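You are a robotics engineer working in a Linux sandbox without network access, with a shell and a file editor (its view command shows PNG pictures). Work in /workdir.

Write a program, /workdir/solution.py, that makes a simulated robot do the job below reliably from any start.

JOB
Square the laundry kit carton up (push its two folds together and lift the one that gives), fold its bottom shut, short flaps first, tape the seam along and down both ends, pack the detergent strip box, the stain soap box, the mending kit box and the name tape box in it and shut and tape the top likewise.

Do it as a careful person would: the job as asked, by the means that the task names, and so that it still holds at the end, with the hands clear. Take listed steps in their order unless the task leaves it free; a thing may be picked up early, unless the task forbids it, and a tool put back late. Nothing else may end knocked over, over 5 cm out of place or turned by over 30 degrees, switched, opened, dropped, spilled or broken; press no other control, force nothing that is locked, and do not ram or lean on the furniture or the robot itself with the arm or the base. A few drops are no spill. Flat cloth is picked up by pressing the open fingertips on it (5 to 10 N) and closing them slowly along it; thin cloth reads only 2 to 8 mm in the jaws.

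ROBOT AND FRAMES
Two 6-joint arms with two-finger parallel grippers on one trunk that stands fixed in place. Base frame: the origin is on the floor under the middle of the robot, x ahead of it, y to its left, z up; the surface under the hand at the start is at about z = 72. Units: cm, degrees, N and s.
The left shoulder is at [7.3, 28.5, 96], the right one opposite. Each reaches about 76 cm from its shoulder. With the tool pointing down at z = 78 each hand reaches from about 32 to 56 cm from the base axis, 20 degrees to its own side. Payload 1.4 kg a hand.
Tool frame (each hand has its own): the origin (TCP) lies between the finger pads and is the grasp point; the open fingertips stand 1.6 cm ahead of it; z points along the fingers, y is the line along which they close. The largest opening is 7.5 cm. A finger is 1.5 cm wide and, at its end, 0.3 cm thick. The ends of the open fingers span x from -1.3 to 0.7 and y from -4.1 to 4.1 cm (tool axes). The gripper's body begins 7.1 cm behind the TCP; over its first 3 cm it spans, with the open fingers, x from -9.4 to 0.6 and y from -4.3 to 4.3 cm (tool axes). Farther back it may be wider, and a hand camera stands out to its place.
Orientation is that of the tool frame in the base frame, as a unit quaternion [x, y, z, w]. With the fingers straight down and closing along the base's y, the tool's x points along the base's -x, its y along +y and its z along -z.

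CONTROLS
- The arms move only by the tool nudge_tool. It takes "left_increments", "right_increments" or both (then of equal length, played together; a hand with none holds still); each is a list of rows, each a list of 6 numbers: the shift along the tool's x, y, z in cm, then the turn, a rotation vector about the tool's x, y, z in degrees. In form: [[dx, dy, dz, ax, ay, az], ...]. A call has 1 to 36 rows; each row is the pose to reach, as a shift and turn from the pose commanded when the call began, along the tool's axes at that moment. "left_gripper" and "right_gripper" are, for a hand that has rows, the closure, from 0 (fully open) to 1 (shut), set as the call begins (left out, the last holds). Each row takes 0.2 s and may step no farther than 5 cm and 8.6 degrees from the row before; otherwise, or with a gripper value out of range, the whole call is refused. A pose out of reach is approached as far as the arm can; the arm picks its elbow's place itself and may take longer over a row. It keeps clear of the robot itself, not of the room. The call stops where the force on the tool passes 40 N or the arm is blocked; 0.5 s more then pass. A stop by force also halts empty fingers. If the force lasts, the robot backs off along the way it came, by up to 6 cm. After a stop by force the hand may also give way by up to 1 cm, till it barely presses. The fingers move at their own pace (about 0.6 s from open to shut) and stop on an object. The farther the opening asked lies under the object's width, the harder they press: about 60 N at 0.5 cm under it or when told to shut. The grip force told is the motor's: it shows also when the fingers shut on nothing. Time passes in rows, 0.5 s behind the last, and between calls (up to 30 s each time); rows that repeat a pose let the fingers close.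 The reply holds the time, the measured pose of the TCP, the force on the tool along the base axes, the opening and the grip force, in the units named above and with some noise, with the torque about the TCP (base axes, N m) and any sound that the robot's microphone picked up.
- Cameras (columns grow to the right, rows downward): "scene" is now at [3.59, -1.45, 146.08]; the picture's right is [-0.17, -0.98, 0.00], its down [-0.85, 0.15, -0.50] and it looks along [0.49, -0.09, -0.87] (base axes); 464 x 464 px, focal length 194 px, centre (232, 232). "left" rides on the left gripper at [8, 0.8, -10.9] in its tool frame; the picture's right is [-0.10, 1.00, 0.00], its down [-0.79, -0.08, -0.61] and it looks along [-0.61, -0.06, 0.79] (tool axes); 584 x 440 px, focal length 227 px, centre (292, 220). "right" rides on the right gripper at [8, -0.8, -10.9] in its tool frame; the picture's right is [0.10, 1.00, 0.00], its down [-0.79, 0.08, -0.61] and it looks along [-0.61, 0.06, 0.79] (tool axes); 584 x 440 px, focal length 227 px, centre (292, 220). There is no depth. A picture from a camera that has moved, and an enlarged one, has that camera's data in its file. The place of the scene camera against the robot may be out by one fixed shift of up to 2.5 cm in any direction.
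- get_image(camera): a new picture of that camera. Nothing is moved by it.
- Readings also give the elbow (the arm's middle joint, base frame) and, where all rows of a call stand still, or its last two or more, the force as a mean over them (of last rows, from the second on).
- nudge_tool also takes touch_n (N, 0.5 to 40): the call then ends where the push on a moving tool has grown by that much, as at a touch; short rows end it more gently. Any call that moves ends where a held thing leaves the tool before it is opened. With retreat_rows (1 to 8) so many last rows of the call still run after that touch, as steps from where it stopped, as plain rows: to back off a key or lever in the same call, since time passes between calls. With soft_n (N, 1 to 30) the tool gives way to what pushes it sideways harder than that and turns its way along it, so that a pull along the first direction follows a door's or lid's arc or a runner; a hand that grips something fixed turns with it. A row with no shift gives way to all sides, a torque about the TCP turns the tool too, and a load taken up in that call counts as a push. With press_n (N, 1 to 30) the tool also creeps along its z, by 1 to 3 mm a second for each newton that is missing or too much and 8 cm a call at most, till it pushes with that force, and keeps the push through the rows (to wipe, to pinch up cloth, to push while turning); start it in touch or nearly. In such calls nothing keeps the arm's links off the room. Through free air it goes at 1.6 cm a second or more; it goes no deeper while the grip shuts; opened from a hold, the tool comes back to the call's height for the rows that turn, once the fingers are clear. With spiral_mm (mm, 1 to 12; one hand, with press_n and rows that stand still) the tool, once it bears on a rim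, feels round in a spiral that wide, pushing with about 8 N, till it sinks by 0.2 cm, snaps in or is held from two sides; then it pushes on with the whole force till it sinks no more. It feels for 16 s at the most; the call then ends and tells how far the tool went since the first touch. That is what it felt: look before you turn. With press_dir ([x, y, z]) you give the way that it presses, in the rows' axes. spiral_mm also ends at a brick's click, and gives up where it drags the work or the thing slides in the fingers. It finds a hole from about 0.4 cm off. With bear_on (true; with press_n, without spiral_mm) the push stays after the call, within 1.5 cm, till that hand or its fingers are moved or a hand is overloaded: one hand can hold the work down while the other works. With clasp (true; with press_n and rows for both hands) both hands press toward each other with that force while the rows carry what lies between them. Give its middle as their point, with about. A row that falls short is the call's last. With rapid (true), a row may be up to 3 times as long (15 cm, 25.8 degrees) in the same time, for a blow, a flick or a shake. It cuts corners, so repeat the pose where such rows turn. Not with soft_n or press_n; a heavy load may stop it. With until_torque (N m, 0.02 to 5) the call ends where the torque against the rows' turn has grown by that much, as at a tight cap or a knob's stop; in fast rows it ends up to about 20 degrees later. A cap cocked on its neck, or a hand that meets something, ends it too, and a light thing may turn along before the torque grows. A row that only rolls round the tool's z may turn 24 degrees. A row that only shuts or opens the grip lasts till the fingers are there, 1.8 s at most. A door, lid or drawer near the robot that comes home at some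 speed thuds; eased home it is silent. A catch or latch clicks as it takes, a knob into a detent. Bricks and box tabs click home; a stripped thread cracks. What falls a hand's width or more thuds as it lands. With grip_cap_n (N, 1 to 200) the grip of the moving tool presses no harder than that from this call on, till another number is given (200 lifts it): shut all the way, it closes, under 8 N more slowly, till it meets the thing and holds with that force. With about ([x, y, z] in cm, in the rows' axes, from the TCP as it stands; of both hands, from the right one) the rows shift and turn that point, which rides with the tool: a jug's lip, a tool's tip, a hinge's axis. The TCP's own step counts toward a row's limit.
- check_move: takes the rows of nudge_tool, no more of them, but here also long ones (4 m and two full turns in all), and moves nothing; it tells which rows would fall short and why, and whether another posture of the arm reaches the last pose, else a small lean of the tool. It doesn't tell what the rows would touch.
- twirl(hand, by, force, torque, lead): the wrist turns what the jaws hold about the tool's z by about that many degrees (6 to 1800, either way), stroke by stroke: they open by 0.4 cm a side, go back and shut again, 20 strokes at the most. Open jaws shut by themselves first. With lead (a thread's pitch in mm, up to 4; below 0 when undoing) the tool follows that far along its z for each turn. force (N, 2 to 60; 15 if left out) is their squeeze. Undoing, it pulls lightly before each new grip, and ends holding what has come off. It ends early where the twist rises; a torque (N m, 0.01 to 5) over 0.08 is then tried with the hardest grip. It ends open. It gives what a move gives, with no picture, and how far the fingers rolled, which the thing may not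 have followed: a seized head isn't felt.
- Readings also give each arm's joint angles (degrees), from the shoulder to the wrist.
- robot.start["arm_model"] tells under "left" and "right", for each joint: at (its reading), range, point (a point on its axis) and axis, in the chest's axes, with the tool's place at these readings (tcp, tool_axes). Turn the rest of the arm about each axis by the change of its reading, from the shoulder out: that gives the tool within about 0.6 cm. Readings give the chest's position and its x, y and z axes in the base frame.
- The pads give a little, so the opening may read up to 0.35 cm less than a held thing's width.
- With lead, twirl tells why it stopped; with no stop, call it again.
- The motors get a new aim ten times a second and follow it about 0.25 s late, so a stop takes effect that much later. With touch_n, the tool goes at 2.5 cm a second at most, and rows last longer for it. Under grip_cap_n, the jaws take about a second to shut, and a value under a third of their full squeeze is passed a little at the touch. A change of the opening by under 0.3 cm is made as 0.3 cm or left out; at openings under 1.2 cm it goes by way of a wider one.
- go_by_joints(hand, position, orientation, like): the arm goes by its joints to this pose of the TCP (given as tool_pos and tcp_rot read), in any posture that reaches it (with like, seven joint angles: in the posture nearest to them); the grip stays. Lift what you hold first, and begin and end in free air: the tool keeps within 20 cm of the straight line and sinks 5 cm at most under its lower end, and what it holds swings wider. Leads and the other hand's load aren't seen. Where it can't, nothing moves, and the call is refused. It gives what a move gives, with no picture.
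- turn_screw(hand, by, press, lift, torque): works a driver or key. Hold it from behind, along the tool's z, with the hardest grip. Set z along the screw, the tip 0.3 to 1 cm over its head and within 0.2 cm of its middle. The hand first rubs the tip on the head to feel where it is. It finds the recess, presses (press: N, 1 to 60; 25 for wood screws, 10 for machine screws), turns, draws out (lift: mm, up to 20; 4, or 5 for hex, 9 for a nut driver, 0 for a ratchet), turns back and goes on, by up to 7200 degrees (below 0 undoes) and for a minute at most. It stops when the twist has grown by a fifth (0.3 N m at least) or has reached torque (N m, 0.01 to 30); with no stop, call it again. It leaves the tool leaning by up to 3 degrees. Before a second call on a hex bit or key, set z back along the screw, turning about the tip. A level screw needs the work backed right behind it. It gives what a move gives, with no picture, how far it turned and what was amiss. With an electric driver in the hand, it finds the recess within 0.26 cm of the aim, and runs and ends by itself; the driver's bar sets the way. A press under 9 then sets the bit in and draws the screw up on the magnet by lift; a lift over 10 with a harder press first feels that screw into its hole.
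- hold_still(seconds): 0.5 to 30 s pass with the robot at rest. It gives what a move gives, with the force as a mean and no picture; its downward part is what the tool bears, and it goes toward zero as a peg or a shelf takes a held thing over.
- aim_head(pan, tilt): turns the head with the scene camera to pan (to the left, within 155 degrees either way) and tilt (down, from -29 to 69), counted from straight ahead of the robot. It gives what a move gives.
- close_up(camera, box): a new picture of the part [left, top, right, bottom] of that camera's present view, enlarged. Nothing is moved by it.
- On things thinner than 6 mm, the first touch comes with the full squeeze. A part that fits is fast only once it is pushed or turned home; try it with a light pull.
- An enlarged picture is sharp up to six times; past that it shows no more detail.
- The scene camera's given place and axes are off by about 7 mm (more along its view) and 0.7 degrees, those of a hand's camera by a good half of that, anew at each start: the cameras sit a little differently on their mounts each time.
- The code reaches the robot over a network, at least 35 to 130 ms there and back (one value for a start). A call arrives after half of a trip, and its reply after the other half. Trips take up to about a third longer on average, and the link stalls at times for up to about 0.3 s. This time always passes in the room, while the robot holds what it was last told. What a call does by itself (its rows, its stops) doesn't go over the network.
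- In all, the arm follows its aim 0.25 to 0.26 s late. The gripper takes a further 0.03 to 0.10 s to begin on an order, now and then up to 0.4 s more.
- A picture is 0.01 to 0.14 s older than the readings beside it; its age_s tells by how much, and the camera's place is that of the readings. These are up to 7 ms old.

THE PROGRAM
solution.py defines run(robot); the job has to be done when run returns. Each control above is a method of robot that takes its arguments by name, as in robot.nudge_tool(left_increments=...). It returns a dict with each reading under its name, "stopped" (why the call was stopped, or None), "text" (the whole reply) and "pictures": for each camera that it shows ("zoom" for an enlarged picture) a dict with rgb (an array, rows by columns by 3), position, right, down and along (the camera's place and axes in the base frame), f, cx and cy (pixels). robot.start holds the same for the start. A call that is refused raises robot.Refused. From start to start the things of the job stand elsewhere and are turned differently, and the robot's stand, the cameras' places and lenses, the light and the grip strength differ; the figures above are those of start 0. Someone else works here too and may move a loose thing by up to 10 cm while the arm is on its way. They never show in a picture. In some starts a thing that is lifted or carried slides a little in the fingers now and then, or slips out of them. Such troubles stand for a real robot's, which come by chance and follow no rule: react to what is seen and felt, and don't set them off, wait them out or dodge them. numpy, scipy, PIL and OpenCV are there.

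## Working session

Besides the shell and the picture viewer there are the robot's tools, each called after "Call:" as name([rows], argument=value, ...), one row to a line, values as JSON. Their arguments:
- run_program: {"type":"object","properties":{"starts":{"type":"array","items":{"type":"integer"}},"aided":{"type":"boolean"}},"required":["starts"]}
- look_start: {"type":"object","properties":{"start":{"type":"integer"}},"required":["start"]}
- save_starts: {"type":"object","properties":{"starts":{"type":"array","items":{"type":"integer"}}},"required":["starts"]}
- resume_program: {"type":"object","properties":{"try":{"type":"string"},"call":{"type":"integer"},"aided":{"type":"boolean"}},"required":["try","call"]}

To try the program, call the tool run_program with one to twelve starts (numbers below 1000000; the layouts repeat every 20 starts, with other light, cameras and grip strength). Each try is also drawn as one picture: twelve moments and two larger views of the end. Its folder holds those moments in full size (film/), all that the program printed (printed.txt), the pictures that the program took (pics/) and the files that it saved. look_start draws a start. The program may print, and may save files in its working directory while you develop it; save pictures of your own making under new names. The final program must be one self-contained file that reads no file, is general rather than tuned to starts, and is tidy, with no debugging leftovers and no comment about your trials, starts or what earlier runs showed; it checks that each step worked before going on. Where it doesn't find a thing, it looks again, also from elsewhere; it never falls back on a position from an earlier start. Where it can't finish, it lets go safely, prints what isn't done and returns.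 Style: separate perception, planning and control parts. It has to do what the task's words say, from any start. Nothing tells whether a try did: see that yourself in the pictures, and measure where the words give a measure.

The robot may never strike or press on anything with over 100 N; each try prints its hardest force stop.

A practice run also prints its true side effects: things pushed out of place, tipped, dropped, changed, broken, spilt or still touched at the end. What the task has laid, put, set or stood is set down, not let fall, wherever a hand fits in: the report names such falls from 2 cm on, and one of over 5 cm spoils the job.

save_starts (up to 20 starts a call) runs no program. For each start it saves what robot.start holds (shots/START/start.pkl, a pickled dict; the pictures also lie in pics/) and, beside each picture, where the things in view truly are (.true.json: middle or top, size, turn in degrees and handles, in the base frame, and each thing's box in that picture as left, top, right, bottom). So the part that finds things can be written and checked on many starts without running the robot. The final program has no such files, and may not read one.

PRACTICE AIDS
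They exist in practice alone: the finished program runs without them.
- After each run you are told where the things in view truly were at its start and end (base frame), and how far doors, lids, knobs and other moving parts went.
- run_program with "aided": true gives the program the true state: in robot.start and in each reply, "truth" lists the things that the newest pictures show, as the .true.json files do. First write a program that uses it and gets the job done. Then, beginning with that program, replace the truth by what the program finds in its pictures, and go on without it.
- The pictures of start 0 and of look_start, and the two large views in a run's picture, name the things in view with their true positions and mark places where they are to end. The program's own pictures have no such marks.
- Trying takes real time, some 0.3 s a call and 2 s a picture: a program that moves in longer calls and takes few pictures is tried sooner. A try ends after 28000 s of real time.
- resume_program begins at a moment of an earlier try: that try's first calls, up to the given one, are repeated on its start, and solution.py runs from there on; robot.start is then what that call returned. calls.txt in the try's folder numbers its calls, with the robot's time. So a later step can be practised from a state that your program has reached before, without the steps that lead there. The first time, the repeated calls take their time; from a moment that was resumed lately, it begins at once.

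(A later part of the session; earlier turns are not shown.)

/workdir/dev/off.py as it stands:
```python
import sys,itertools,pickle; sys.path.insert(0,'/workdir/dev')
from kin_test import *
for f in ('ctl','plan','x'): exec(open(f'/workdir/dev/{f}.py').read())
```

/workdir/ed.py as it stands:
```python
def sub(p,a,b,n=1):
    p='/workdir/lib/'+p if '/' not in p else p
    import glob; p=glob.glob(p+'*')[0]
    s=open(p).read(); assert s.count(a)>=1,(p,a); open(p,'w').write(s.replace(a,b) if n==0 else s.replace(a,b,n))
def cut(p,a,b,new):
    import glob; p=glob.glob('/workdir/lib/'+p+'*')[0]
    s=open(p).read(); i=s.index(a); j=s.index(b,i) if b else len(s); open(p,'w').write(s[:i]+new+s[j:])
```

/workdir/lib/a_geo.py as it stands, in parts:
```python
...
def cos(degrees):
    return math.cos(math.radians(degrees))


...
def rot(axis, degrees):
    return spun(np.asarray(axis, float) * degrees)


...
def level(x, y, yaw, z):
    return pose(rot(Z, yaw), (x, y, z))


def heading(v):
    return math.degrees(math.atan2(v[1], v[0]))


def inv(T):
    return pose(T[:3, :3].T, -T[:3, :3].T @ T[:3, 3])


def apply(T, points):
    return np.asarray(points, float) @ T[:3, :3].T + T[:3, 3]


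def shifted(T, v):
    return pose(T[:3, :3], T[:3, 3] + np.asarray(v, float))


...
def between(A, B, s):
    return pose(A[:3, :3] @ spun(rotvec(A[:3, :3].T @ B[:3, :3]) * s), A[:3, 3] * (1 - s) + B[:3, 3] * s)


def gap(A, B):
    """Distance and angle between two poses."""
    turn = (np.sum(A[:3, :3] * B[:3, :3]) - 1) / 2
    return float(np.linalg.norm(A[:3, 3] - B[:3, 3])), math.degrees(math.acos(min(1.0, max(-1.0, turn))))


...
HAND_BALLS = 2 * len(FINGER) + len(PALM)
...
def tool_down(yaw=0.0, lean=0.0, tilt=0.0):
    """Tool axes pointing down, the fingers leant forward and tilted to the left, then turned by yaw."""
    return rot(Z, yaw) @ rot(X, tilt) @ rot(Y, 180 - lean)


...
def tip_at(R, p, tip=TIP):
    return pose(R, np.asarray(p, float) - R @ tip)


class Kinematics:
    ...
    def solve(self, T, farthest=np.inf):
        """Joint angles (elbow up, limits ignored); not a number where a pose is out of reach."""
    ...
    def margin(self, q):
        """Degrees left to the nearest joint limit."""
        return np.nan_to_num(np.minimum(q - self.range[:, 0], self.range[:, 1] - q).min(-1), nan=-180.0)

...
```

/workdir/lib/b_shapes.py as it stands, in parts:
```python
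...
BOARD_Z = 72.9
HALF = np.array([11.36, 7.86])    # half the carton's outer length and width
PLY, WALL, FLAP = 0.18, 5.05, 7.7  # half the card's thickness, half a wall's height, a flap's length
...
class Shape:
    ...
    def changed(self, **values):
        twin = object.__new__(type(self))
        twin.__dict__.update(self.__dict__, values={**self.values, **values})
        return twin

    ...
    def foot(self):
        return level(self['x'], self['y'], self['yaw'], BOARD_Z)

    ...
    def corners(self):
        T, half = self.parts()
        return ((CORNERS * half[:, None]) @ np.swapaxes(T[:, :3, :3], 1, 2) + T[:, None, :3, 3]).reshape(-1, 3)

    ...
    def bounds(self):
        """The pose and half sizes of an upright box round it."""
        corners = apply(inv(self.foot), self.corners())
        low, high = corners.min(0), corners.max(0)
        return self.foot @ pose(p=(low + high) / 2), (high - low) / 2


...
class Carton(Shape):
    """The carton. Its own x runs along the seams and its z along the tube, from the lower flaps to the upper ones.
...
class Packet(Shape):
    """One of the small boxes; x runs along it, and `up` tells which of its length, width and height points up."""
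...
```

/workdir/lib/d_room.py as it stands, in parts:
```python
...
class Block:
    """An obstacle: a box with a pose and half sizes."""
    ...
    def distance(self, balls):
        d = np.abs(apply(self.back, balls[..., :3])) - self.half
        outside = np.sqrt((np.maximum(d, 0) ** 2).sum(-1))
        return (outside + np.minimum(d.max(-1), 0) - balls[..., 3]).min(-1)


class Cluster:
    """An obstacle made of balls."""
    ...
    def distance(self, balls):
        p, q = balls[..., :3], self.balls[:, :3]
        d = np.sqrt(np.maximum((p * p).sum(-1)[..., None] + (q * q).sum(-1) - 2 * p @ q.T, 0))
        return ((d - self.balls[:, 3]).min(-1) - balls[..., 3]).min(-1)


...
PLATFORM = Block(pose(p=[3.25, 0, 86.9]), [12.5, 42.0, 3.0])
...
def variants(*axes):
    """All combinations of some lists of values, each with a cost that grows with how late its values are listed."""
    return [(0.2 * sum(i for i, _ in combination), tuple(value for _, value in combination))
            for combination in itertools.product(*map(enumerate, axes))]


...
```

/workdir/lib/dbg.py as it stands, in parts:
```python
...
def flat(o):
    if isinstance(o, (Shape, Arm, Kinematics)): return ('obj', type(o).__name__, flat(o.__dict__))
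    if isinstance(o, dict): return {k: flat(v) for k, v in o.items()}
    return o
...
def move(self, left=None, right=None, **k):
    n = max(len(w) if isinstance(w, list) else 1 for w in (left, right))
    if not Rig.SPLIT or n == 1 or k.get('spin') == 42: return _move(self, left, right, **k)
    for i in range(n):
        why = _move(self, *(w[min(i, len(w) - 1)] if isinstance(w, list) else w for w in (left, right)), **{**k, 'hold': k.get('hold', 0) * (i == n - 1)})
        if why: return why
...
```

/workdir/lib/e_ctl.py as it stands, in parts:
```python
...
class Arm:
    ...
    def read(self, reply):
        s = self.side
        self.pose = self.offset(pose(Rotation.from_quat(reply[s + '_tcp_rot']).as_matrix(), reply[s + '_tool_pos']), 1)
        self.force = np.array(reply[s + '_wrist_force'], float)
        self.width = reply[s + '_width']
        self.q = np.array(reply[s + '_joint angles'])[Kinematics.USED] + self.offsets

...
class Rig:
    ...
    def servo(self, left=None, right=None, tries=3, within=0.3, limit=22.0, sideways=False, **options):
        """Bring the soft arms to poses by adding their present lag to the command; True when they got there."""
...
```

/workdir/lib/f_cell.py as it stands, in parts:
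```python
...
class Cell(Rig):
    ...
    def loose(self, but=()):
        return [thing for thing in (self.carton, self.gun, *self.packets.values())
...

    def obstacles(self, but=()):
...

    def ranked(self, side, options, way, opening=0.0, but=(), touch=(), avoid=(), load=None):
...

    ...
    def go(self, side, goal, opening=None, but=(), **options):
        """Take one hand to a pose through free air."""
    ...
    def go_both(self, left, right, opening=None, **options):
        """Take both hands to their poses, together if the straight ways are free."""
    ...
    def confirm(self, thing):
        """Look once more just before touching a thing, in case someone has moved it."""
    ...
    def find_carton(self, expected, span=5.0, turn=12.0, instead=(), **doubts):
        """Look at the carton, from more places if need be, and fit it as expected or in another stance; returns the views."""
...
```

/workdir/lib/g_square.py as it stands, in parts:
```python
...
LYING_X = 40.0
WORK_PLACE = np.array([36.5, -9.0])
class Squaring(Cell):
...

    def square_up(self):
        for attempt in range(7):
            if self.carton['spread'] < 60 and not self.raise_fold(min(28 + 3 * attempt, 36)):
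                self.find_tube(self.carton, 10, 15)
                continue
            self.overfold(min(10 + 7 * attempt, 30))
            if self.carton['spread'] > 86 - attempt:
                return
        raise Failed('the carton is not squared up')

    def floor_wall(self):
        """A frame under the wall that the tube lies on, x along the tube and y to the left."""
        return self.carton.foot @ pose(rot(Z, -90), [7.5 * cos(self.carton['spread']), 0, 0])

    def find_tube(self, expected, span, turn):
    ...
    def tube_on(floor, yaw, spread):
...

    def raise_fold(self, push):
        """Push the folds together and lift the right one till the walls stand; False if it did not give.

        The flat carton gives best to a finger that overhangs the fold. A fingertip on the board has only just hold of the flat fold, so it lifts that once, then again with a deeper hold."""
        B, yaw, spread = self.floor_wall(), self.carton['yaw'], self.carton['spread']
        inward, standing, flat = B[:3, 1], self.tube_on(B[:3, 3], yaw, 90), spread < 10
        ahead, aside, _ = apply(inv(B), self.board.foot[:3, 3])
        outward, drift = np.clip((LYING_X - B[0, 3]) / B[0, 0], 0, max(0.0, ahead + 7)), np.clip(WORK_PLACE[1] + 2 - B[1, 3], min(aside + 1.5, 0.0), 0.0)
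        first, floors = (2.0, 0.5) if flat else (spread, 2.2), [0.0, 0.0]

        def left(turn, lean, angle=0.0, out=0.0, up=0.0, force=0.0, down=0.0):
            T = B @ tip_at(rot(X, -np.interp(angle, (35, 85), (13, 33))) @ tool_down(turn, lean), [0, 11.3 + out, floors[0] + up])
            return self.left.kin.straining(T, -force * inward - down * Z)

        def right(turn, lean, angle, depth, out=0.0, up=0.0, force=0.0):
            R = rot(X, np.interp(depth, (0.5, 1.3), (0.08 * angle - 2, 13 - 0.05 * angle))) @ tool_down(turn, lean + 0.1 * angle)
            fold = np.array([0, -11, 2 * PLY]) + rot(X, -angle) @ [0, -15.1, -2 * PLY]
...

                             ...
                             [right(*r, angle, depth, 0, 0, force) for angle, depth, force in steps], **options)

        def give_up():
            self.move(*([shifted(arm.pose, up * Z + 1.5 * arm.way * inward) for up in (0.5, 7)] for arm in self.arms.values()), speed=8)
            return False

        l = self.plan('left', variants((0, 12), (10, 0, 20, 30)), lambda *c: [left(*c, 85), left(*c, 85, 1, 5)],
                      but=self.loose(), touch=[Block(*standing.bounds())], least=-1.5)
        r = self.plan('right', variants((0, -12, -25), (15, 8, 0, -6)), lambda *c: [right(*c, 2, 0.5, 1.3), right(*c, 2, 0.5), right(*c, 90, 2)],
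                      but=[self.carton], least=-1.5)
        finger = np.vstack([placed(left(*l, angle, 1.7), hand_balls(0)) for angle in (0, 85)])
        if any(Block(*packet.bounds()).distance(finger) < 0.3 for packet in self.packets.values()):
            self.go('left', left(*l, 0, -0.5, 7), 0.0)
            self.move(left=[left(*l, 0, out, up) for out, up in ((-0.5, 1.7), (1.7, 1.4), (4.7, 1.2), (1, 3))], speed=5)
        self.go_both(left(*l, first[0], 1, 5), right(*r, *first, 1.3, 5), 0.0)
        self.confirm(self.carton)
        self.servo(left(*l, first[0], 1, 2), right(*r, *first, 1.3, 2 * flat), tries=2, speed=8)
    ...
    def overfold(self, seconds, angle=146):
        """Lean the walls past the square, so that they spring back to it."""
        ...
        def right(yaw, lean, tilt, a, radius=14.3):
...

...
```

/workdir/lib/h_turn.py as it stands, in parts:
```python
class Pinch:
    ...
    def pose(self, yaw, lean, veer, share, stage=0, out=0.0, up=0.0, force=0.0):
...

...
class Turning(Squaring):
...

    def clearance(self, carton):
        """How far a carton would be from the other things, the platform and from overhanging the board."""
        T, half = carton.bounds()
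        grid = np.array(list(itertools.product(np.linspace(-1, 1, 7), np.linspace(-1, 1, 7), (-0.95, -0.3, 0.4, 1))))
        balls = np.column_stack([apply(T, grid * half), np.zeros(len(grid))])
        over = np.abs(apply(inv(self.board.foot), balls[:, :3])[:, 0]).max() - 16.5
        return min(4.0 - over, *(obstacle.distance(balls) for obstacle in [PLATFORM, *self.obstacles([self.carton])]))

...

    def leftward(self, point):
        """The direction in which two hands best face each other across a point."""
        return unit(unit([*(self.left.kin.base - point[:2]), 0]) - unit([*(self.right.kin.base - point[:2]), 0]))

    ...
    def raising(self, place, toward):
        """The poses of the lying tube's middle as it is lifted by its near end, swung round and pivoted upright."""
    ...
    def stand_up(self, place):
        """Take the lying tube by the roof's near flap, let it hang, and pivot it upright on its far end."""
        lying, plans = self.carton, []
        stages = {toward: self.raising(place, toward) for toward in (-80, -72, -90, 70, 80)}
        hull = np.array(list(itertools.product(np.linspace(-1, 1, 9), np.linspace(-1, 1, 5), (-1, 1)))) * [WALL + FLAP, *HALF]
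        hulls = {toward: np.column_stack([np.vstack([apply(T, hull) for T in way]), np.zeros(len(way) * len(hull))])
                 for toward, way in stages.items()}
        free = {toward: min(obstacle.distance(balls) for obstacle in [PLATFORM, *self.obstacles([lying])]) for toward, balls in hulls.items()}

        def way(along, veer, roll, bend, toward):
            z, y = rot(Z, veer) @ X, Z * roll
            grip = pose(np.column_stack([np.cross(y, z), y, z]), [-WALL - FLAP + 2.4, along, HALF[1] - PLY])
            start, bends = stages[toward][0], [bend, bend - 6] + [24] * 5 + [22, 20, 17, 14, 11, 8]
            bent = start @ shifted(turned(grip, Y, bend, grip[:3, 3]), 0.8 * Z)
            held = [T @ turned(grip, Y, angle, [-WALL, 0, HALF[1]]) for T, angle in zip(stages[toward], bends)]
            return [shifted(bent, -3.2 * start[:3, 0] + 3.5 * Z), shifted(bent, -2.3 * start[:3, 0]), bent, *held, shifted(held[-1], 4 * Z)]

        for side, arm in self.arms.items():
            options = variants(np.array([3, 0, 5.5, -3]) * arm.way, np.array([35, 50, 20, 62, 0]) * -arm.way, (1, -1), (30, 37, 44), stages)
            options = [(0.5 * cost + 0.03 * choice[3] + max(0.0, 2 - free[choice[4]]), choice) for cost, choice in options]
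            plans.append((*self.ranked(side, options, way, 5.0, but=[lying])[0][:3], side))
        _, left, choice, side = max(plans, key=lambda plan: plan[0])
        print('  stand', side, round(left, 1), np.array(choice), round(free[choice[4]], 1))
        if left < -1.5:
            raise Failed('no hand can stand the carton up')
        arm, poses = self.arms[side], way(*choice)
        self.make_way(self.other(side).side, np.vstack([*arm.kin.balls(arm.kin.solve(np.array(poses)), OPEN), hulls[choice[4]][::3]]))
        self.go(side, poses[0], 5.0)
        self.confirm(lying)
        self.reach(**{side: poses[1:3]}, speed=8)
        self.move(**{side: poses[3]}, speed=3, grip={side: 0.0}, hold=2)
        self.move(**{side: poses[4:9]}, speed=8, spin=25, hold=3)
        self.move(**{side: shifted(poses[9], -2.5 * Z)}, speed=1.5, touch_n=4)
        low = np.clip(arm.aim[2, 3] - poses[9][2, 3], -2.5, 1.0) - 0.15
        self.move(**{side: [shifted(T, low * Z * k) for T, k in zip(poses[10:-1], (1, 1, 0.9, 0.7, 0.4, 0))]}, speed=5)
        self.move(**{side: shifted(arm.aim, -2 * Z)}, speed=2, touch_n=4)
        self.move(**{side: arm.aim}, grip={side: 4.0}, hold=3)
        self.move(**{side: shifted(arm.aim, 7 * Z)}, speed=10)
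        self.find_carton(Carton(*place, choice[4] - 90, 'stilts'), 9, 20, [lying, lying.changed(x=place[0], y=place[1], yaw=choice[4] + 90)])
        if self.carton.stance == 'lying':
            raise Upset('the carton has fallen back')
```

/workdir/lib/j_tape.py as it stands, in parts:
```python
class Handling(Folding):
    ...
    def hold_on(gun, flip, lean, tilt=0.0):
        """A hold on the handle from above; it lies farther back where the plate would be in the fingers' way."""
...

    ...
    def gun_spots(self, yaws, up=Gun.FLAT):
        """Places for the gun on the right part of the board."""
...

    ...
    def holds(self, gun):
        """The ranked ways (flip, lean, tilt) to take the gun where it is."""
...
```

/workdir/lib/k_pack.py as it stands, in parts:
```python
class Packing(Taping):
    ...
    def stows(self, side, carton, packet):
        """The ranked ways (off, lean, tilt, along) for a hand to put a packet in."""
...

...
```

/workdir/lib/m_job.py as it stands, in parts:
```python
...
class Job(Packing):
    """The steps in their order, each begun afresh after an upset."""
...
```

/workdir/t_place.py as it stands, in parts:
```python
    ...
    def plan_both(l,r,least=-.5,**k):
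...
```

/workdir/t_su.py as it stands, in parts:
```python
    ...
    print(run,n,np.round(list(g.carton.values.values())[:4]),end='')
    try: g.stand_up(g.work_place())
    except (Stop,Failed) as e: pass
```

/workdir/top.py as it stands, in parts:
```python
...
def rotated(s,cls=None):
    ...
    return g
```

```bash
cd /workdir; cat > t_flat.py <<'E'
exec(open('/workdir/dry.py').read()); exec(open('/workdir/top.py').read())
import sys
from multiprocessing import Pool
class Stop(Exception): pass
def stop(*a,**k): raise Stop
def rooms(a):
    s,bx,by,spin=a
    g=rotated(s); rec=[]
    def plan(side,options,way,least=-.5,**k):
        _,left,c,_=g.ranked(side,options,way,**k)[0]; rec.append((round(float(left),1),c)); return c
    g.plan=plan; g.go=g.go_both=g.move=g.make_way=stop
    x,y,_=apply(g.board.foot,[bx,by,0]); g.carton=flat=Carton(x,y,g.board['yaw']+90+spin,'lying',spread=2)
    c=apply(inv(g.board.foot),flat.corners()); pk=min(Block(*flat.bounds()).distance(np.column_stack([p.corners(),np.zeros(8)])) for p in g.packets.values())
    try: g.raise_fold(28)
    except Stop: pass
    g.carton=g.tube_on(g.floor_wall()[:3,3],flat['yaw'],90)
    try: g.overfold(10)
    except Stop: pass
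    print(f'{s} b({bx},{by}) {spin}: x {c[:,0].min():.0f}..{c[:,0].max():.0f} pk {pk:.0f}',*rec,end=' ')
    try: g.stand_up(apply(g.board.foot,[-5,8,0])[:2])
    except (Stop,Failed): pass
if __name__=='__main__':
    for a in eval(sys.argv[1]): rooms(a)
    for s in (0,9,10):
        g=rotated(s); print([(round(float(p[1]),1),p[2]) for p in g.holds(g.gun)[:4]])
    print(g.right.kin.range.T)
E
time python3 t_flat.py "[(0,bx,by,sp) for bx,by,sp in ((-1,1,0),(5,1,0),(0,1,15),(3,0,15),(0,-1,25),(3,0,25),(0,-3,35),(2,-1,35),(0,-3,45),(0,-5,55))]"
```

```text
0 b(-1,1) 0: x -14..12 pk 0 (2.1, (0, 30)) (-3.8, (0, 8)) (3.9, (0, 12, 25))   stand right 0.4 [ -0.  35.  -1.  37. -80.] -0.8
0 b(5,1) 0: x -8..18 pk 0 (-99.0, (0, 10)) (-1.3, (-25, 15)) (4.0, (0, 20, 25))   stand right 2.3 [  3.  50.  -1.  44. -80.] -0.8
0 b(0,1) 15: x -17..17 pk -0 (2.5, (0, 10)) (-2.1, (0, 15)) (3.8, (0, 12, 25))   stand right 0.0 [  3.  35.  -1.  44. -80.] -0.9
0 b(3,0) 15: x -14..20 pk 1 (2.4, (0, 20)) (-1.7, (0, 15)) (4.0, (0, 12, 25))   stand right 0.5 [  3.  35.  -1.  37. -80.] -0.9
0 b(0,-1) 25: x -19..19 pk -0 (2.5, (0, 10)) (-0.6, (0, -6)) (3.1, (-15, 12, 18))   stand right -2.0 [  3.  35.  -1.  37. -90.] -1.3
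0 b(3,0) 25: x -16..22 pk 0 (2.5, (0, 10)) (0.3, (0, 0)) (4.0, (0, 12, 25))   stand right -0.6 [  3.  35.  -1.  44. -80.] -1.0
0 b(0,-3) 35: x -21..21 pk 2 (2.5, (0, 10)) (1.2, (0, 0)) (1.5, (-15, 12, 25))   stand right -4.9 [ -3.  35.  -1.  30. -80.] -2.7
0 b(2,-1) 35: x -19..23 pk -0 (2.5, (0, 10)) (1.8, (0, 15)) (3.7, (0, 12, 25))   stand right -1.8 [  3.  35.  -1.  44. -90.] -1.2
0 b(0,-3) 45: x -22..22 pk 3 (1.3, (0, 0)) (1.1, (0, 8)) (-0.4, (15, 12, 25))   stand right -4.3 [  3.  35.  -1.  44. -80.] -2.7
0 b(0,-5) 55: x -22..22 pk 5 (-2.3, (0, 0)) (0.3, (0, 15)) (-0.7, (15, 12, 25))   stand right -5.8 [  3.  20.  -1.  30. -72.] -2.7
[(2.2, (0, -20, 12)), (0.9, (0, -20, 0)), (2.7, (0, -20, 24)), (1.8, (0, -5, 24))]
[(3.4, (0, -5, 24)), (2.2, (0, -20, 12)), (3.2, (0, -20, 24)), (1.3, (0, -20, 0))]
[(2.2, (0, -20, 12)), (3.1, (0, -20, 24)), (1.3, (0, -20, 0)), (2.9, (0, -5, 24))]
[[-148.   -88.    37.5  -88.     2.  -118. ]
 [ 173.   118.   175.    88.   178.   118. ]]
real	0m4.173s
user	0m4.278s
sys	0m0.076s
```

```bash
cd /workdir; cat > why.py <<'E'
def why(g,side,poses,opening=0.0,but=(),load=None):
    kin=g.arms[side].kin; out=[]
    for T in poses:
        q=kin.solve(T); balls=kin.balls(q,opening,load)
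        d={'lim':kin.margin(q)/5,'wr':(70-abs(q[4]-90))/5,'sh':Cluster(np.array([[*kin.base,z,6.] for z in (92,96)])).distance(balls[:HAND_BALLS+4]),'plat':PLATFORM.distance(balls)}
        for i,o in enumerate(g.obstacles(but)): d[f'o{i}']=o.distance(balls)
        k=min(d,key=lambda k:np.nan_to_num(d[k],nan=-99)); out.append(f"{k}={d[k]:.1f}"+(f"{q.round()}" if k in('lim','wr') else ''))
    return ' '.join(out)
E
cat > t2.py <<'E'
exec(open('/workdir/t_flat.py').read().split("if __name__")[0]); exec(open('why.py').read())
for bx,by,spin in ((3,0,15),(3,0,25),(2,2,20),(5,2,20)):
    g=rotated(0); x,y,_=apply(g.board.foot,[bx,by,0]); g.carton=flat=Carton(x,y,g.board['yaw']+90+spin,'lying',spread=2)
    def plan(side,options,way,least=-.5,**k):
        if side=='right': options=variants((0,-12,-25,-40,12,25),(15,8,0,-6,-14,25))
        r=g.ranked(side,options,way,**k); _,left,c,_=r[0]; print(bx,by,spin,side,round(left,1),c,why(g,side,way(*c),0,k['but'])); return c
    g.plan=plan; g.go=g.go_both=g.move=g.make_way=stop
    try: g.raise_fold(28)
    except Stop: pass
    g.carton=lying=g.tube_on(g.floor_wall()[:3,3],flat['yaw'],90)
    hull = np.array(list(itertools.product(np.linspace(-1, 1, 9), np.linspace(-1, 1, 5), (-1, 1)))) * [WALL + FLAP, *HALF]
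    for toward in (-80,-60,-40,-20):
        way=g.raising(apply(g.board.foot,[-5,8,0])[:2],toward)
        balls=np.column_stack([np.vstack([apply(T, hull) for T in way]), np.zeros(len(way) * len(hull))])
        print('   ',toward,[round(float(o.distance(balls)),1) for o in [PLATFORM,*g.obstacles([lying])[2:]]])
E
python3 t2.py
```

```text
3 0 15 left 2.4 (0, 20) lim=6.1[42. 65. 68. 19. 64. 23.] lim=6.0[41. 59. 68. 26. 63. 22.]
3 0 15 right 1.8 (25, 0) plat=2.9 plat=1.8 sh=3.9
    -80 [-0.9, 3.0, 21.2, 0.0, 11.5, -0.4, 9.4]
    -60 [-2.7, 3.0, 21.2, 0.0, 11.5, 0.7, 13.5]
    -40 [-2.9, 3.0, 21.2, 0.0, 11.5, 2.5, 16.1]
    -20 [-2.7, 3.0, 21.1, 0.0, 11.5, 0.1, 14.6]
3 0 25 left 2.5 (0, 10) plat=6.8 lim=7.2[41. 55. 73. 29. 63. 28.]
3 0 25 right 3.5 (25, 8) o2=3.5 o2=4.1 plat=4.2
    -80 [-1.0, 3.2, 19.4, 0.0, 9.9, -0.4, 9.4]
    -60 [-2.7, 3.2, 19.4, 0.0, 9.9, 0.3, 13.5]
    -40 [-2.9, 3.2, 19.4, 0.0, 9.9, 2.3, 15.9]
    -20 [-2.7, 3.2, 19.4, 0.0, 9.9, 0.1, 14.6]
2 2 20 left 2.5 (0, 10) lim=5.0[39. 67. 63. 32. 61. 20.] lim=4.9[38. 61. 62. 39. 61. 19.]
2 2 20 right 1.5 (-40, 0) plat=1.5 plat=2.1 lim=8.4[-14.  -5. 133.  45.  89.  53.]
    -80 [-0.9, 4.0, 21.3, -0.4, 8.3, -0.4, 9.4]
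    -60 [-2.7, 4.0, 21.3, -0.4, 8.3, -0.2, 13.2]
    -40 [-2.9, 4.0, 22.6, -0.4, 8.3, 1.0, 15.3]
    -20 [-2.7, 4.0, 21.9, -0.4, 8.3, 0.1, 14.6]
5 2 20 left 2.4 (0, 20) plat=6.4 lim=6.5[40. 58. 70. 23. 65. 25.]
5 2 20 right 3.1 (25, 8) o2=3.1 plat=3.1 plat=4.8
    -80 [-0.9, 1.1, 21.3, -1.3, 9.1, -0.4, 9.4]
    -60 [-2.7, 1.1, 21.3, -1.3, 9.1, -0.1, 13.3]
    -40 [-2.9, 1.1, 21.6, -1.3, 9.1, 1.4, 15.4]
    -20 [-2.7, 1.1, 21.6, -1.3, 9.1, 0.1, 14.6]
```

```bash
cd /workdir; cat > t2.py <<'E'
exec(open('/workdir/t_flat.py').read().split("if __name__")[0]); exec(open('why.py').read())
for s in (0,10):
    g=rotated(s); x,y,_=apply(g.board.foot,[-4,12,0]); g.carton=Carton(x,y,-58,'stilts')
    spinning = Cluster(np.array([[x,y, BOARD_Z + z, 15.0] for z in (0, 8, 16)]))
    options=[(0,(gun,)) for gun in g.gun_spots(range(0,180,10)) if spinning.distance(gun.balls())>2]
    def way(gun): return [shifted(gun.frame @ hold, up * Z) for hold in (g.hold_on(gun, 0, -5), g.WORKING) for up in (0, 9)]
    r=g.ranked('right',options,way,5.5,but=[g.gun,g.carton],avoid=[spinning])
    print([(round(float(l),1),*[int(v) for v in apply(inv(g.board.foot),c[0].foot[:3,3])[:2].round()],round(c[0]['yaw']-g.board['yaw'])) for _,l,c,_ in r[:14]], sum(l>2 for _,l,_,_ in r))
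    def way(gun): return [shifted(gun.frame @ hold, up * Z) for hold in (g.hold_on(gun, 0, -20), g.WORKING) for up in (0, 9)]
    r=g.ranked('right',options,way,5.5,but=[g.gun,g.carton],avoid=[spinning])
    print([(round(float(l),1),*[int(v) for v in apply(inv(g.board.foot),c[0].foot[:3,3])[:2].round()],round(c[0]['yaw']-g.board['yaw'])) for _,l,c,_ in r[:14]], sum(l>2 for _,l,_,_ in r))
    g.carton=Carton(x,y,0,'upright',**dict(zip(Carton.UPPER,(-28,-15)*2)))
    print({yaw:round(float(min(g.stows('right',g.carton.changed(yaw=yaw),Packet(0,0,0,n))[0][1] for n in list(Packet.KINDS)[:2])),1) for yaw in (-28,-19,-10,0,15)})
E
python3 t2.py; python3 t_place.py "[(0,bx,by,fy) for bx,by,fy in ((-4,7,-19),(-4,7,-8),(-4,7,-32),(-3,12,-8),(-3,12,-32),(-6,14,-19),(-2,8,-32))]"
```

```text
[(4.0, 9, -15, 90), (4.0, 9, -18, 90), (3.2, 6, -24, 70), (3.0, 6, -15, 100), (2.8, 6, -24, 80), (2.8, 9, -21, 90), (2.5, 6, -21, 80), (2.5, 6, -21, 90), (2.5, 3, -27, 50), (2.4, 6, -21, 70), (2.3, 6, -15, 90), (2.2, 6, -18, 100), (2.2, 3, -24, 80), (2.1, 3, -24, 70)] 16
[(3.6, 9, -21, 90), (3.5, 9, -18, 90), (3.5, 9, -15, 90), (3.2, 6, -24, 70), (3.1, 9, -24, 90), (3.0, 6, -24, 80), (3.0, 6, -15, 100), (2.8, 6, -24, 90), (2.6, 6, -18, 90), (2.5, 6, -15, 90), (2.5, 3, -27, 50), (2.3, 6, -21, 70), (2.3, 6, -18, 100), (2.2, 9, -21, 100)] 18
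{-28: 1.6, -19: 1.9, -10: 2.3, 0: 2.3, 15: 2.3}
[(4.0, 9, -15, 90), (4.0, 9, -18, 90), (4.0, 6, -18, 90), (4.0, 6, -15, 90), (3.7, 6, -21, 80), (3.7, 6, -21, 70), (3.5, 6, -15, 100), (3.4, 9, -21, 90), (3.4, 6, -24, 70), (3.4, 6, -18, 80), (3.2, 6, -21, 90), (3.2, 6, -24, 80), (2.8, 6, -18, 100), (2.8, 6, -15, 80)] 21
[(4.0, 6, -18, 90), (4.0, 6, -18, 100), (4.0, 6, -21, 80), (3.8, 6, -21, 90), (3.8, 6, -15, 90), (3.7, 9, -24, 90), (3.6, 6, -18, 80), (3.6, 6, -21, 70), (3.5, 9, -21, 90), (3.5, 6, -24, 90), (3.5, 9, -15, 90), (3.5, 6, -15, 100), (3.5, 9, -18, 90), (3.4, 6, -24, 70)] 22
{-28: 1.6, -19: 1.8, -10: 2.3, 0: 2.3, 15: 2.3}
0 b(-4,7) (31,-20) -19: sshort=1.4 slong=2.1 ssplay=4.0 stape-42=3.0 sspin=3.5 ushort=-1.4 ulong=3.6 usplay=3.6 utape-58=1.5 uspin=-1.1 tip=-0.3 lpack-60=0.2 rpack45=2.3
0 b(-4,7) (31,-20) -8: sshort=1.4 slong=2.5 ssplay=4.0 stape-42=3.0 sspin=3.5 ushort=-1.4 ulong=3.6 usplay=4.0 utape-58=1.5 uspin=-1.1 tip=-0.3 lpack-60=0.2 rpack45=2.3
0 b(-4,7) (31,-20) -32: sshort=1.4 slong=-0.1 ssplay=4.0 stape-42=3.0 sspin=3.5 ushort=0.2 ulong=3.1 usplay=2.1 utape-58=1.5 uspin=-1.1 tip=-0.3 lpack-60=0.2 rpack45=2.3
0 b(-3,12) (36,-18) -8: sshort=1.4 slong=2.5 ssplay=4.0 stape-58=2.7 sspin=3.6 ushort=1.4 ulong=3.6 usplay=4.0 utape-74=2.2 uspin=-99.0 tip=1.1 lpack-60=0.2 rpack45=2.3
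0 b(-3,12) (36,-18) -32: sshort=1.4 slong=-99.0 ssplay=4.0 stape-58=2.7 sspin=3.6 ushort=1.4 ulong=3.2 usplay=4.0 utape-74=2.2 uspin=-99.0 tip=1.1 lpack-60=0.2 rpack45=2.3
0 b(-6,14) (35,-14) -19: sshort=1.4 slong=3.1 ssplay=4.0 stape-42=4.0 sspin=4.0 ushort=1.4 ulong=3.6 usplay=4.0 utape-58=3.4 uspin=1.6 tip=1.5 lpack-28=0.3 rpack45=2.3
0 b(-2,8) (33,-21) -32: sshort=1.4 slong=-99.0 ssplay=3.1 stape-74=1.9 sspin=-99.0 ushort=1.4 ulong=2.6 usplay=4.0 utape-74=1.6 uspin=-99.0 tip=0.8 lpack-60=0.2 rpack45=2.3
```

```bash
cd /workdir; cat > t.py <<'E'
from ed import *
# squaring
sub('g_','''    def square_up(self):
        for attempt in range(7):
''','''    def square_up(self):
        for attempt in range(7):
            if self.carton['spread'] < 10:
                self.bring_out()
''')
sub('g_','''    def floor_wall(self):
        """A frame under the wall that the tube lies on, x along the tube and y to the left."""
        return self.carton.foot @ pose(rot(Z, -90), [7.5 * cos(self.carton['spread']), 0, 0])
''','''    def floor_wall(self, carton=None):
        """A frame under the wall that the tube lies on, x along the tube and y to the left."""
        carton = carton or self.carton
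        return carton.foot @ pose(rot(Z, -90), [7.5 * cos(carton['spread']), 0, 0])

    def farthest(self, thing):
        """How far a thing reaches beyond the board's middle line."""
        return apply(inv(self.board.foot), thing.corners())[:, 0].max()

    def drag(self, thing, ways, press):
        """Press shut fingertips on a thing and take it along their ways."""
        above = {side: shifted(way[0], 4 * Z) for side, way in ways.items()}
        self.go_both(**above, opening=0.0) if len(ways) == 2 else self.go(*above, *above.values(), 0.0)
        self.confirm(thing)
        self.servo(**{side: shifted(way[0], 1.8 * Z) for side, way in ways.items()}, tries=1, speed=6)
        for side in ways:
            self.move(**{side: shifted(self.arms[side].aim, -4 * Z)}, speed=2, touch_n=press)
        ways = {side: [shifted(T, self.arms[side].aim[:3, 3] - way[0][:3, 3]) for T in way] for side, way in ways.items()}
        print('  drag', self.left.force.round(), self.right.force.round(), end=' ')
        self.move(**{side: way[1:] for side, way in ways.items()}, speed=4, hold=1)
        print(self.left.force.round(), self.right.force.round())
        self.move(**{side: shifted(self.arms[side].aim, 6 * Z) for side in ways}, speed=10)

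    def fold_room(self, carton):
        """The room that the hands have at the two folds of a flat carton."""
        B, options = self.floor_wall(carton), variants((0, 12, -12, 25), (0, 10, 20))
        return min(self.ranked(side, options, lambda *c: [B @ tip_at(tool_down(*c), [0, y, up]) for up in (0, 5)], but=self.loose())[0][1]
                   for side, y in (('left', 12.3), ('right', -27.5)))

    def bring_out(self):
        """Slide the flat carton to where the hands get at both its folds."""
        for _ in range(3):
            start = self.carton
            if self.fold_room(start) > 1.5:
                return
            goals = [start.changed(x=x, y=y, yaw=self.board['yaw'] + 90 + turn) for turn in range(-30, 31, 6) for x, y, _ in
                     apply(self.board.foot, [[x, y, 0] for x in (0, 2, 4, 6) for y in (-2, 0, 2)])]
            goal = max((goal for goal in goals if self.farthest(goal) < 22), key=lambda goal: min(self.fold_room(goal), 3.0)
                       - np.dot(gap(goal.foot, self.board.foot @ level(4, 0, 90, 0)), (0.15, 0.04)))
            frames = [between(self.floor_wall(), self.floor_wall(goal), s) for s in np.linspace(0, 1, 4)]

            def way(y, azimuth, x, lean):
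                return [tip_at(tool_down(azimuth, lean), apply(B, [x, y, 0.8])) for B in frames]

            tasks = [(variants((y,), (heading(frames[0][:2, 3] - arm.kin.base) + turn for turn in (0, -30, -60)), (0, 4, -4, 8), (15, 0, 30)), way)
                     for arm, y in ((self.left, 7), (self.right, -18))]
            choices = self.plan_both(*tasks, but=[start])
            print('  bring', apply(inv(self.board.foot), goal.foot[:3, 3]).round(), round(goal['yaw'] - start['yaw']), round(self.fold_room(start), 1), round(self.fold_room(goal), 1))
            self.drag(start, {side: way(*choice) for side, choice in zip(self.arms, choices)}, 8)
            self.find_tube(goal, 8, 25)
''')
sub('g_','''        ahead, aside, _ = apply(inv(B), self.board.foot[:3, 3])
        outward, drift = np.clip((LYING_X - B[0, 3]) / B[0, 0], 0, max(0.0, ahead + 7)), np.clip(WORK_PLACE[1] + 2 - B[1, 3], min(aside + 1.5, 0.0), 0.0)
''','''        outward = np.clip((LYING_X - B[0, 3]) / B[0, 0], 0, max(0.0, 19.8 - self.farthest(self.carton)))
        drift = np.clip(WORK_PLACE[1] + 2 - B[1, 3], min(apply(inv(B), self.board.foot[:3, 3])[1] + 1.5, 0.0), 0.0)
''')
sub('g_','''        The flat carton gives best to a finger that overhangs the fold. A fingertip on the board has only just hold of the flat fold, so it lifts that once, then again with a deeper hold."""''',
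'''        A fingertip on the board has only just hold of the flat fold, so it lifts that once, then again with a deeper hold."""''')
sub('g_','variants((0, -12, -25), (15, 8, 0, -6))','variants((0, -12, 12, -25, 25), (15, 8, 0, -6))')
# work place
cut('h_','    def clearance','    def leftward','''    def clearance(self, carton, but=()):
        """How far a carton would be from the other things, the platform and from overhanging the board."""
        T, half = carton.bounds()
        grid = np.array(list(itertools.product(np.linspace(-1, 1, 7), np.linspace(-1, 1, 7), (-0.95, -0.3, 0.4, 1))))
        balls = np.column_stack([apply(T, grid * half), np.zeros(len(grid))])
        over = np.abs(apply(inv(self.board.foot), balls[:, :3])[:, 0]).max() - 16.5
        return min(5.0 - over, *(obstacle.distance(balls) for obstacle in [PLATFORM, *self.obstacles([self.carton, *but])]))

    def spinning_room(self, place, but=()):
        return min(self.clearance(Carton(*place, yaw, 'stilts'), but) for yaw in range(0, 180, 30))

    def strain(self, place):
        """The cost of working at a place: for being off the best one, and far from the left shoulder."""
        return 0.12 * np.linalg.norm((place - WORK_PLACE) * (2, 1)) + 0.6 * max(0.0, math.dist(place, self.left.kin.base) - 53)

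    def work_place(self, but=()):
        """Where the carton is worked on: within reach of both arms, with room to spin it."""
        places = apply(self.board.foot, [[x, y, 0] for x in np.arange(-6, 3.1, 1.5) for y in np.arange(-10, 15.1, 2.5)])[:, :2]
        return max(sorted(places, key=self.strain)[:40], key=lambda place: min(self.spinning_room(place, but), 3.0) - self.strain(place))

''')
sub('h_','''        stages = {toward: self.raising(place, toward) for toward in (-80, -72, -90, 70, 80)}
''','''        aims = [(toward, *(place + share * (lying.foot[:2, 3] - place) + (ahead, 0))) for share, ahead in ((0, 0), (0.8, 0), (0.8, 3))
                for toward in (-80, -72, -90, 70, 80)]
        stages = {aim: self.raising(np.array(aim[1:]), aim[0]) for aim in aims}
''')
sub('h_','''        hulls = {toward: np.column_stack([np.vstack([apply(T, hull) for T in way]), np.zeros(len(way) * len(hull))])
                 for toward, way in stages.items()}
        free = {toward: min(obstacle.distance(balls) for obstacle in [PLATFORM, *self.obstacles([lying])]) for toward, balls in hulls.items()}

        def way(along, veer, roll, bend, toward):''','''        hulls = {aim: np.column_stack([np.vstack([apply(T, hull) for T in way]), np.zeros(len(way) * len(hull))]) for aim, way in stages.items()}
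        free = {aim: min(obstacle.distance(balls[len(hull):]) for obstacle in [PLATFORM, *self.obstacles([lying])]) for aim, balls in hulls.items()}
        aims.sort(key=lambda aim: max(0.0, 2 - free[aim]) + 0.1 * aims.index(aim) if aims else 0)

        def way(along, veer, roll, bend, aim):''')
sub('h_','''        aims.sort(key=lambda aim: max(0.0, 2 - free[aim]) + 0.1 * aims.index(aim) if aims else 0)
''','''        costs = {aim: max(0.0, 2 - free[aim]) + 0.1 * (i % 5) + 0.5 * (i > 4) for i, aim in enumerate(aims)}
''')
sub('h_','start, bends = stages[toward][0]','start, bends = stages[aim][0]')
sub('h_','for T, angle in zip(stages[toward], bends)]','for T, angle in zip(stages[aim], bends)]')
sub('h_','''(1, -1), (30, 37, 44), stages)
            options = [(0.5 * cost + 0.03 * choice[3] + max(0.0, 2 - free[choice[4]]), choice) for cost, choice in options]
''','''(1, -1), (30, 37, 44))
            options = [(0.5 * cost + 0.03 * choice[3] + costs[aim], (*choice, aim)) for cost, choice in options for aim in sorted(aims, key=costs.get)[:8]]
''')
sub('h_',"print('  stand', side, round(left, 1), np.array(choice), round(free[choice[4]], 1))","print('  stand', side, round(left, 1), np.array(choice[:4]), np.round(choice[4]), round(free[choice[4]], 1))")
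sub('h_','''        self.find_carton(Carton(*place, choice[4] - 90, 'stilts'), 9, 20, [lying, lying.changed(x=place[0], y=place[1], yaw=choice[4] + 90)])''',
'''        toward, x, y = choice[4]
        self.find_carton(Carton(x, y, toward - 90, 'stilts'), 9, 20, [lying, lying.changed(x=x, y=y, yaw=toward + 90)])''')
E
python3 t.py; cat > t2.py <<'E'
exec(open('/workdir/t_flat.py').read().split("if __name__")[0].replace("apply(g.board.foot,[-5,8,0])[:2]","g.work_place()")); exec(open('why.py').read())
for s in (0,9,10,16,1,5):
    g=rotated(s); g.drag=stop; t=time.time()
    try: g.bring_out()
    except Stop: pass
    print(s,round(g.fold_room(g.carton),1),[apply(inv(g.board.foot),[*p,0])[:2].round(1) for p in (g.work_place(),g.work_place(list(g.packets.values())))],round(time.time()-t,1))
for a in ((0,4,0,12),(0,4,0,18),(0,6,0,12),(0,4,2,18),(0,2,0,24),(9,4,0,18),(10,4,0,18),(1,7,-1,0),(5,0,0,0),(16,4,4,15)): rooms(a)
E
time python3 t2.py
```

```text
  bring [ 2. -2.  0.] 18 -3.7 3.9
0 -3.7 [array([-6., 15.]), array([-4.5, 15. ])] 0.5
  bring [2. 0. 0.] 18 -2.9 3.4
9 -2.9 [array([-6., 15.]), array([-6., 15.])] 0.5
  bring [ 2. -2.  0.] 18 -3.4 3.9
10 -3.4 [array([-4.5, 10. ]), array([-4.5, 15. ])] 0.5
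16 4.0 [array([0. , 7.5]), array([0. , 7.5])] 0.3
1 3.0 [array([3. , 7.5]), array([3. , 7.5])] 0.3
5 4.0 [array([-4.5, 10. ]), array([-4.5, 10. ])] 0.3
0 b(4,0) 12: x -12..20 pk 1 (2.4, (0, 20)) (1.7, (25, -6)) (4.0, (0, 12, 25))   stand right 1.0 [-0. 35. -1. 44.] [-72.  36. -13.] -0.3
0 b(4,0) 18: x -14..22 pk 1 (2.4, (0, 20)) (3.1, (25, 8)) (4.0, (0, 12, 25))   stand right 1.0 [ 3. 35. -1. 44.] [-72.  36. -13.] -0.7
0 b(6,0) 12: x -10..22 pk -0 (2.1, (0, 30)) (2.4, (25, 8)) (4.0, (15, 20, 25))   stand right 1.0 [ 3. 35. -1. 37.] [-72.  36. -13.] -1.1
0 b(4,2) 18: x -14..22 pk -0 (2.4, (0, 20)) (2.1, (25, 0)) (4.0, (15, 20, 25))   stand right 1.0 [-0. 35. -1. 44.] [-72.  36. -13.] -1.3
0 b(2,0) 24: x -17..21 pk -0 (2.5, (0, 10)) (3.2, (25, 8)) (4.0, (0, 12, 25))   stand right -0.6 [ 3. 35. -1. 44.] [-72.  36. -13.] -0.9
9 b(4,0) 18: x -14..22 pk 2 (2.4, (0, 20)) (4.0, (25, 8)) (4.0, (15, 20, 25))   stand right 1.4 [ 3. 35. -1. 44.] [-80.  40. -22.] 1.7
10 b(4,0) 18: x -14..22 pk 2 (2.5, (0, 10)) (2.9, (25, 15)) (4.0, (0, 20, 25))   stand right 1.7 [ 3. 35. -1. 44.] [-80.  37. -22.] 1.6
1 b(7,-1) 0: x -6..20 pk 6 (2.5, (0, 10)) (3.1, (0, 15)) (4.0, (0, 28, 25))   stand right 0.8 [ 3. 50. -1. 44.] [-80.  34.  -9.] -0.3
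5 b(0,0) 0: x -13..13 pk 4 (2.5, (0, 10)) (4.0, (0, 15)) (4.0, (0, 28, 25))   stand right 0.7 [-3. 35. -1. 44.] [-72.  42. -11.] 3.7
16 b(4,4) 15: x -13..21 pk 2 (2.5, (0, 10)) (4.0, (0, 15)) (4.0, (0, 28, 25))   stand right 0.6 [-3. 62. -1. 37.] [-90.  36. -10.] 2.1
real	0m9.233s
user	0m9.365s
sys	0m0.044s
```

```bash
cd /workdir; grep -h "  stand" runs/120_*/log.txt runs/119_*/log.txt | tr '\n' ';'; cat > t2.py <<'E'
exec(open('/workdir/t_flat.py').read().split("if __name__")[0]); exec(open('why.py').read())
for s,bx,by,spin in ((0,2,-2,18),(0,4,-1,15),(9,2,0,18),(10,2,-2,18)):
    g=rotated(s); x,y,_=apply(g.board.foot,[bx,by,0]); flat=g.carton=Carton(x,y,g.board['yaw']+90+spin,'lying',spread=2)
    g.carton=g.tube_on(g.floor_wall()[:3,3],flat['yaw'],90); g.make_way=stop; rk=Job.ranked; print(s,g.carton.foot[:2,3].round())
    def ranked(side,options,way,*a,**k):
        r=rk(g,side,options,way,*a,**k); seen={}
        for m,l,c,q in r: seen.setdefault(c[4],(m,l,c))
        if side=='right':
          for aim,(m,l,c) in list(seen.items())[:5]: print('   ',side,np.round(aim),round(m,1),round(l,1),np.array(c[:4]),min(why(g,side,way(*c),5,k['but']).split(),key=lambda w:float(w.split('=')[1].split('[')[0]) if '=' in w else 99))
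        return r
    g.ranked=ranked
    try: g.stand_up(apply(g.board.foot,[-4.5,15,0])[:2])
    except (Stop,Failed): pass
E
time python3 t2.py
```

```text
  stand right 0.8 [  3.  62.  -1.  44. -90.] 0.1;  stand right 2.9 [  3.  50.  -1.  44. -72.] -2.5;  stand right 1.0 [ -0.  50.  -1.  44. -80.] 2.3;  stand right 0.7 [  3.  50.  -1.  44. -80.] 1.0;  stand right 0.3 [ -0.  50.  -1.  44. -80.] 2.8;  stand right 1.5 [ -0.  35.  -1.  37. -72.] 0.7;  stand right 1.4 [ -0.  50.  -1.  37. -80.] 2.2;  stand right 1.6 [  3.  50.  -1.  44. -80.] 2.4;  stand right 1.3 [  3.  50.  -1.  37. -80.] 1.1;  stand right 0.5 [  3.  35.  -1.  44. -72.] 0.5;  stand right -1.6 [ -0.  35.  -1.  44. -72.] 0.7;  stand right 2.2 [  3.  50.  -1.  44. -72.] 0.5;  stand right -1.6 [ -0.  35.  -1.  44. -72.] 0.4;  stand right 0.3 [  3.  50.  -1.  44. -80.] 1.1;  stand right -0.6 [  3.  50.  -1.  44. -80.] 2.7;0 [ 33. -24.]
    right [-72.  37. -14.] -5.5 -0.6 [ 3. 35. -1. 44.] plat=-0.6
    right [-72.  36. -22.] -5.7 -0.1 [ 3. 20. -1. 44.] plat=-0.1
    right [-80.  33. -22.] -5.9 -0.6 [ 3. 35. -1. 44.] plat=-0.6
    right [-80.  36. -22.] -5.9 -0.6 [ 3. 35. -1. 44.] plat=-0.6
    right [-80.  37. -14.] -6.2 -2.0 [ 3. 35. -1. 30.] plat=-2.0
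  stand right -0.6 [ 3. 35. -1. 44.] [-72.  37. -14.] -0.9
0 [ 35. -25.]
    right [-72.  37. -14.] -3.7 1.0 [ 3. 35. -1. 44.] plat=1.0
    right [-80.  35. -23.] -4.1 1.0 [ 3. 35. -1. 44.] plat=1.0
    right [-72.  35. -23.] -4.4 1.0 [ 3. 35. -1. 44.] plat=1.0
    right [-72.  38. -23.] -4.4 1.0 [ 3. 35. -1. 44.] plat=1.0
    right [-80.  37. -14.] -4.6 -0.8 [-0. 35. -1. 30.] lim=-0.8[
  stand right 1.0 [ 3. 35. -1. 44.] [-72.  37. -14.] -0.7
9 [ 35. -23.]
    right [-80.  39. -21.] -2.6 0.8 [ 3. 35. -1. 44.] plat=0.8
    right [-72.  39. -21.] -3.1 0.8 [ 3. 35. -1. 44.] plat=0.8
    right [-90.  36. -21.] -3.2 -0.0 [ 3. 35. -1. 37.] lim=-0.0[
    right [-80.  36. -21.] -3.3 0.8 [ 3. 35. -1. 44.] plat=0.8
    right [-90.  39. -21.] -3.5 -0.2 [ 3. 35. -1. 37.] lim=-0.2[
  stand right 0.8 [ 3. 35. -1. 44.] [-80.  39. -21.] 1.1
10 [ 34. -23.]
    right [-80.  38. -21.] -4.5 -0.7 [ 3. 35. -1. 30.] plat=-0.7
    right [-90.  35. -21.] -4.7 -0.7 [ 3. 35. -1. 30.] plat=-0.7
    right [-90.  38. -21.] -4.7 -0.7 [ 3. 35. -1. 30.] plat=-0.7
    right [-72.  38. -13.] -4.8 -0.7 [ 3. 35. -1. 30.] plat=-0.7
    right [-72.  38. -21.] -5.1 -0.7 [ 3. 35. -1. 30.] plat=-0.7
  stand right -0.7 [ 3. 35. -1. 30.] [-80.  38. -21.] 0.1
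real	0m2.308s
user	0m2.397s
sys	0m0.108s
```

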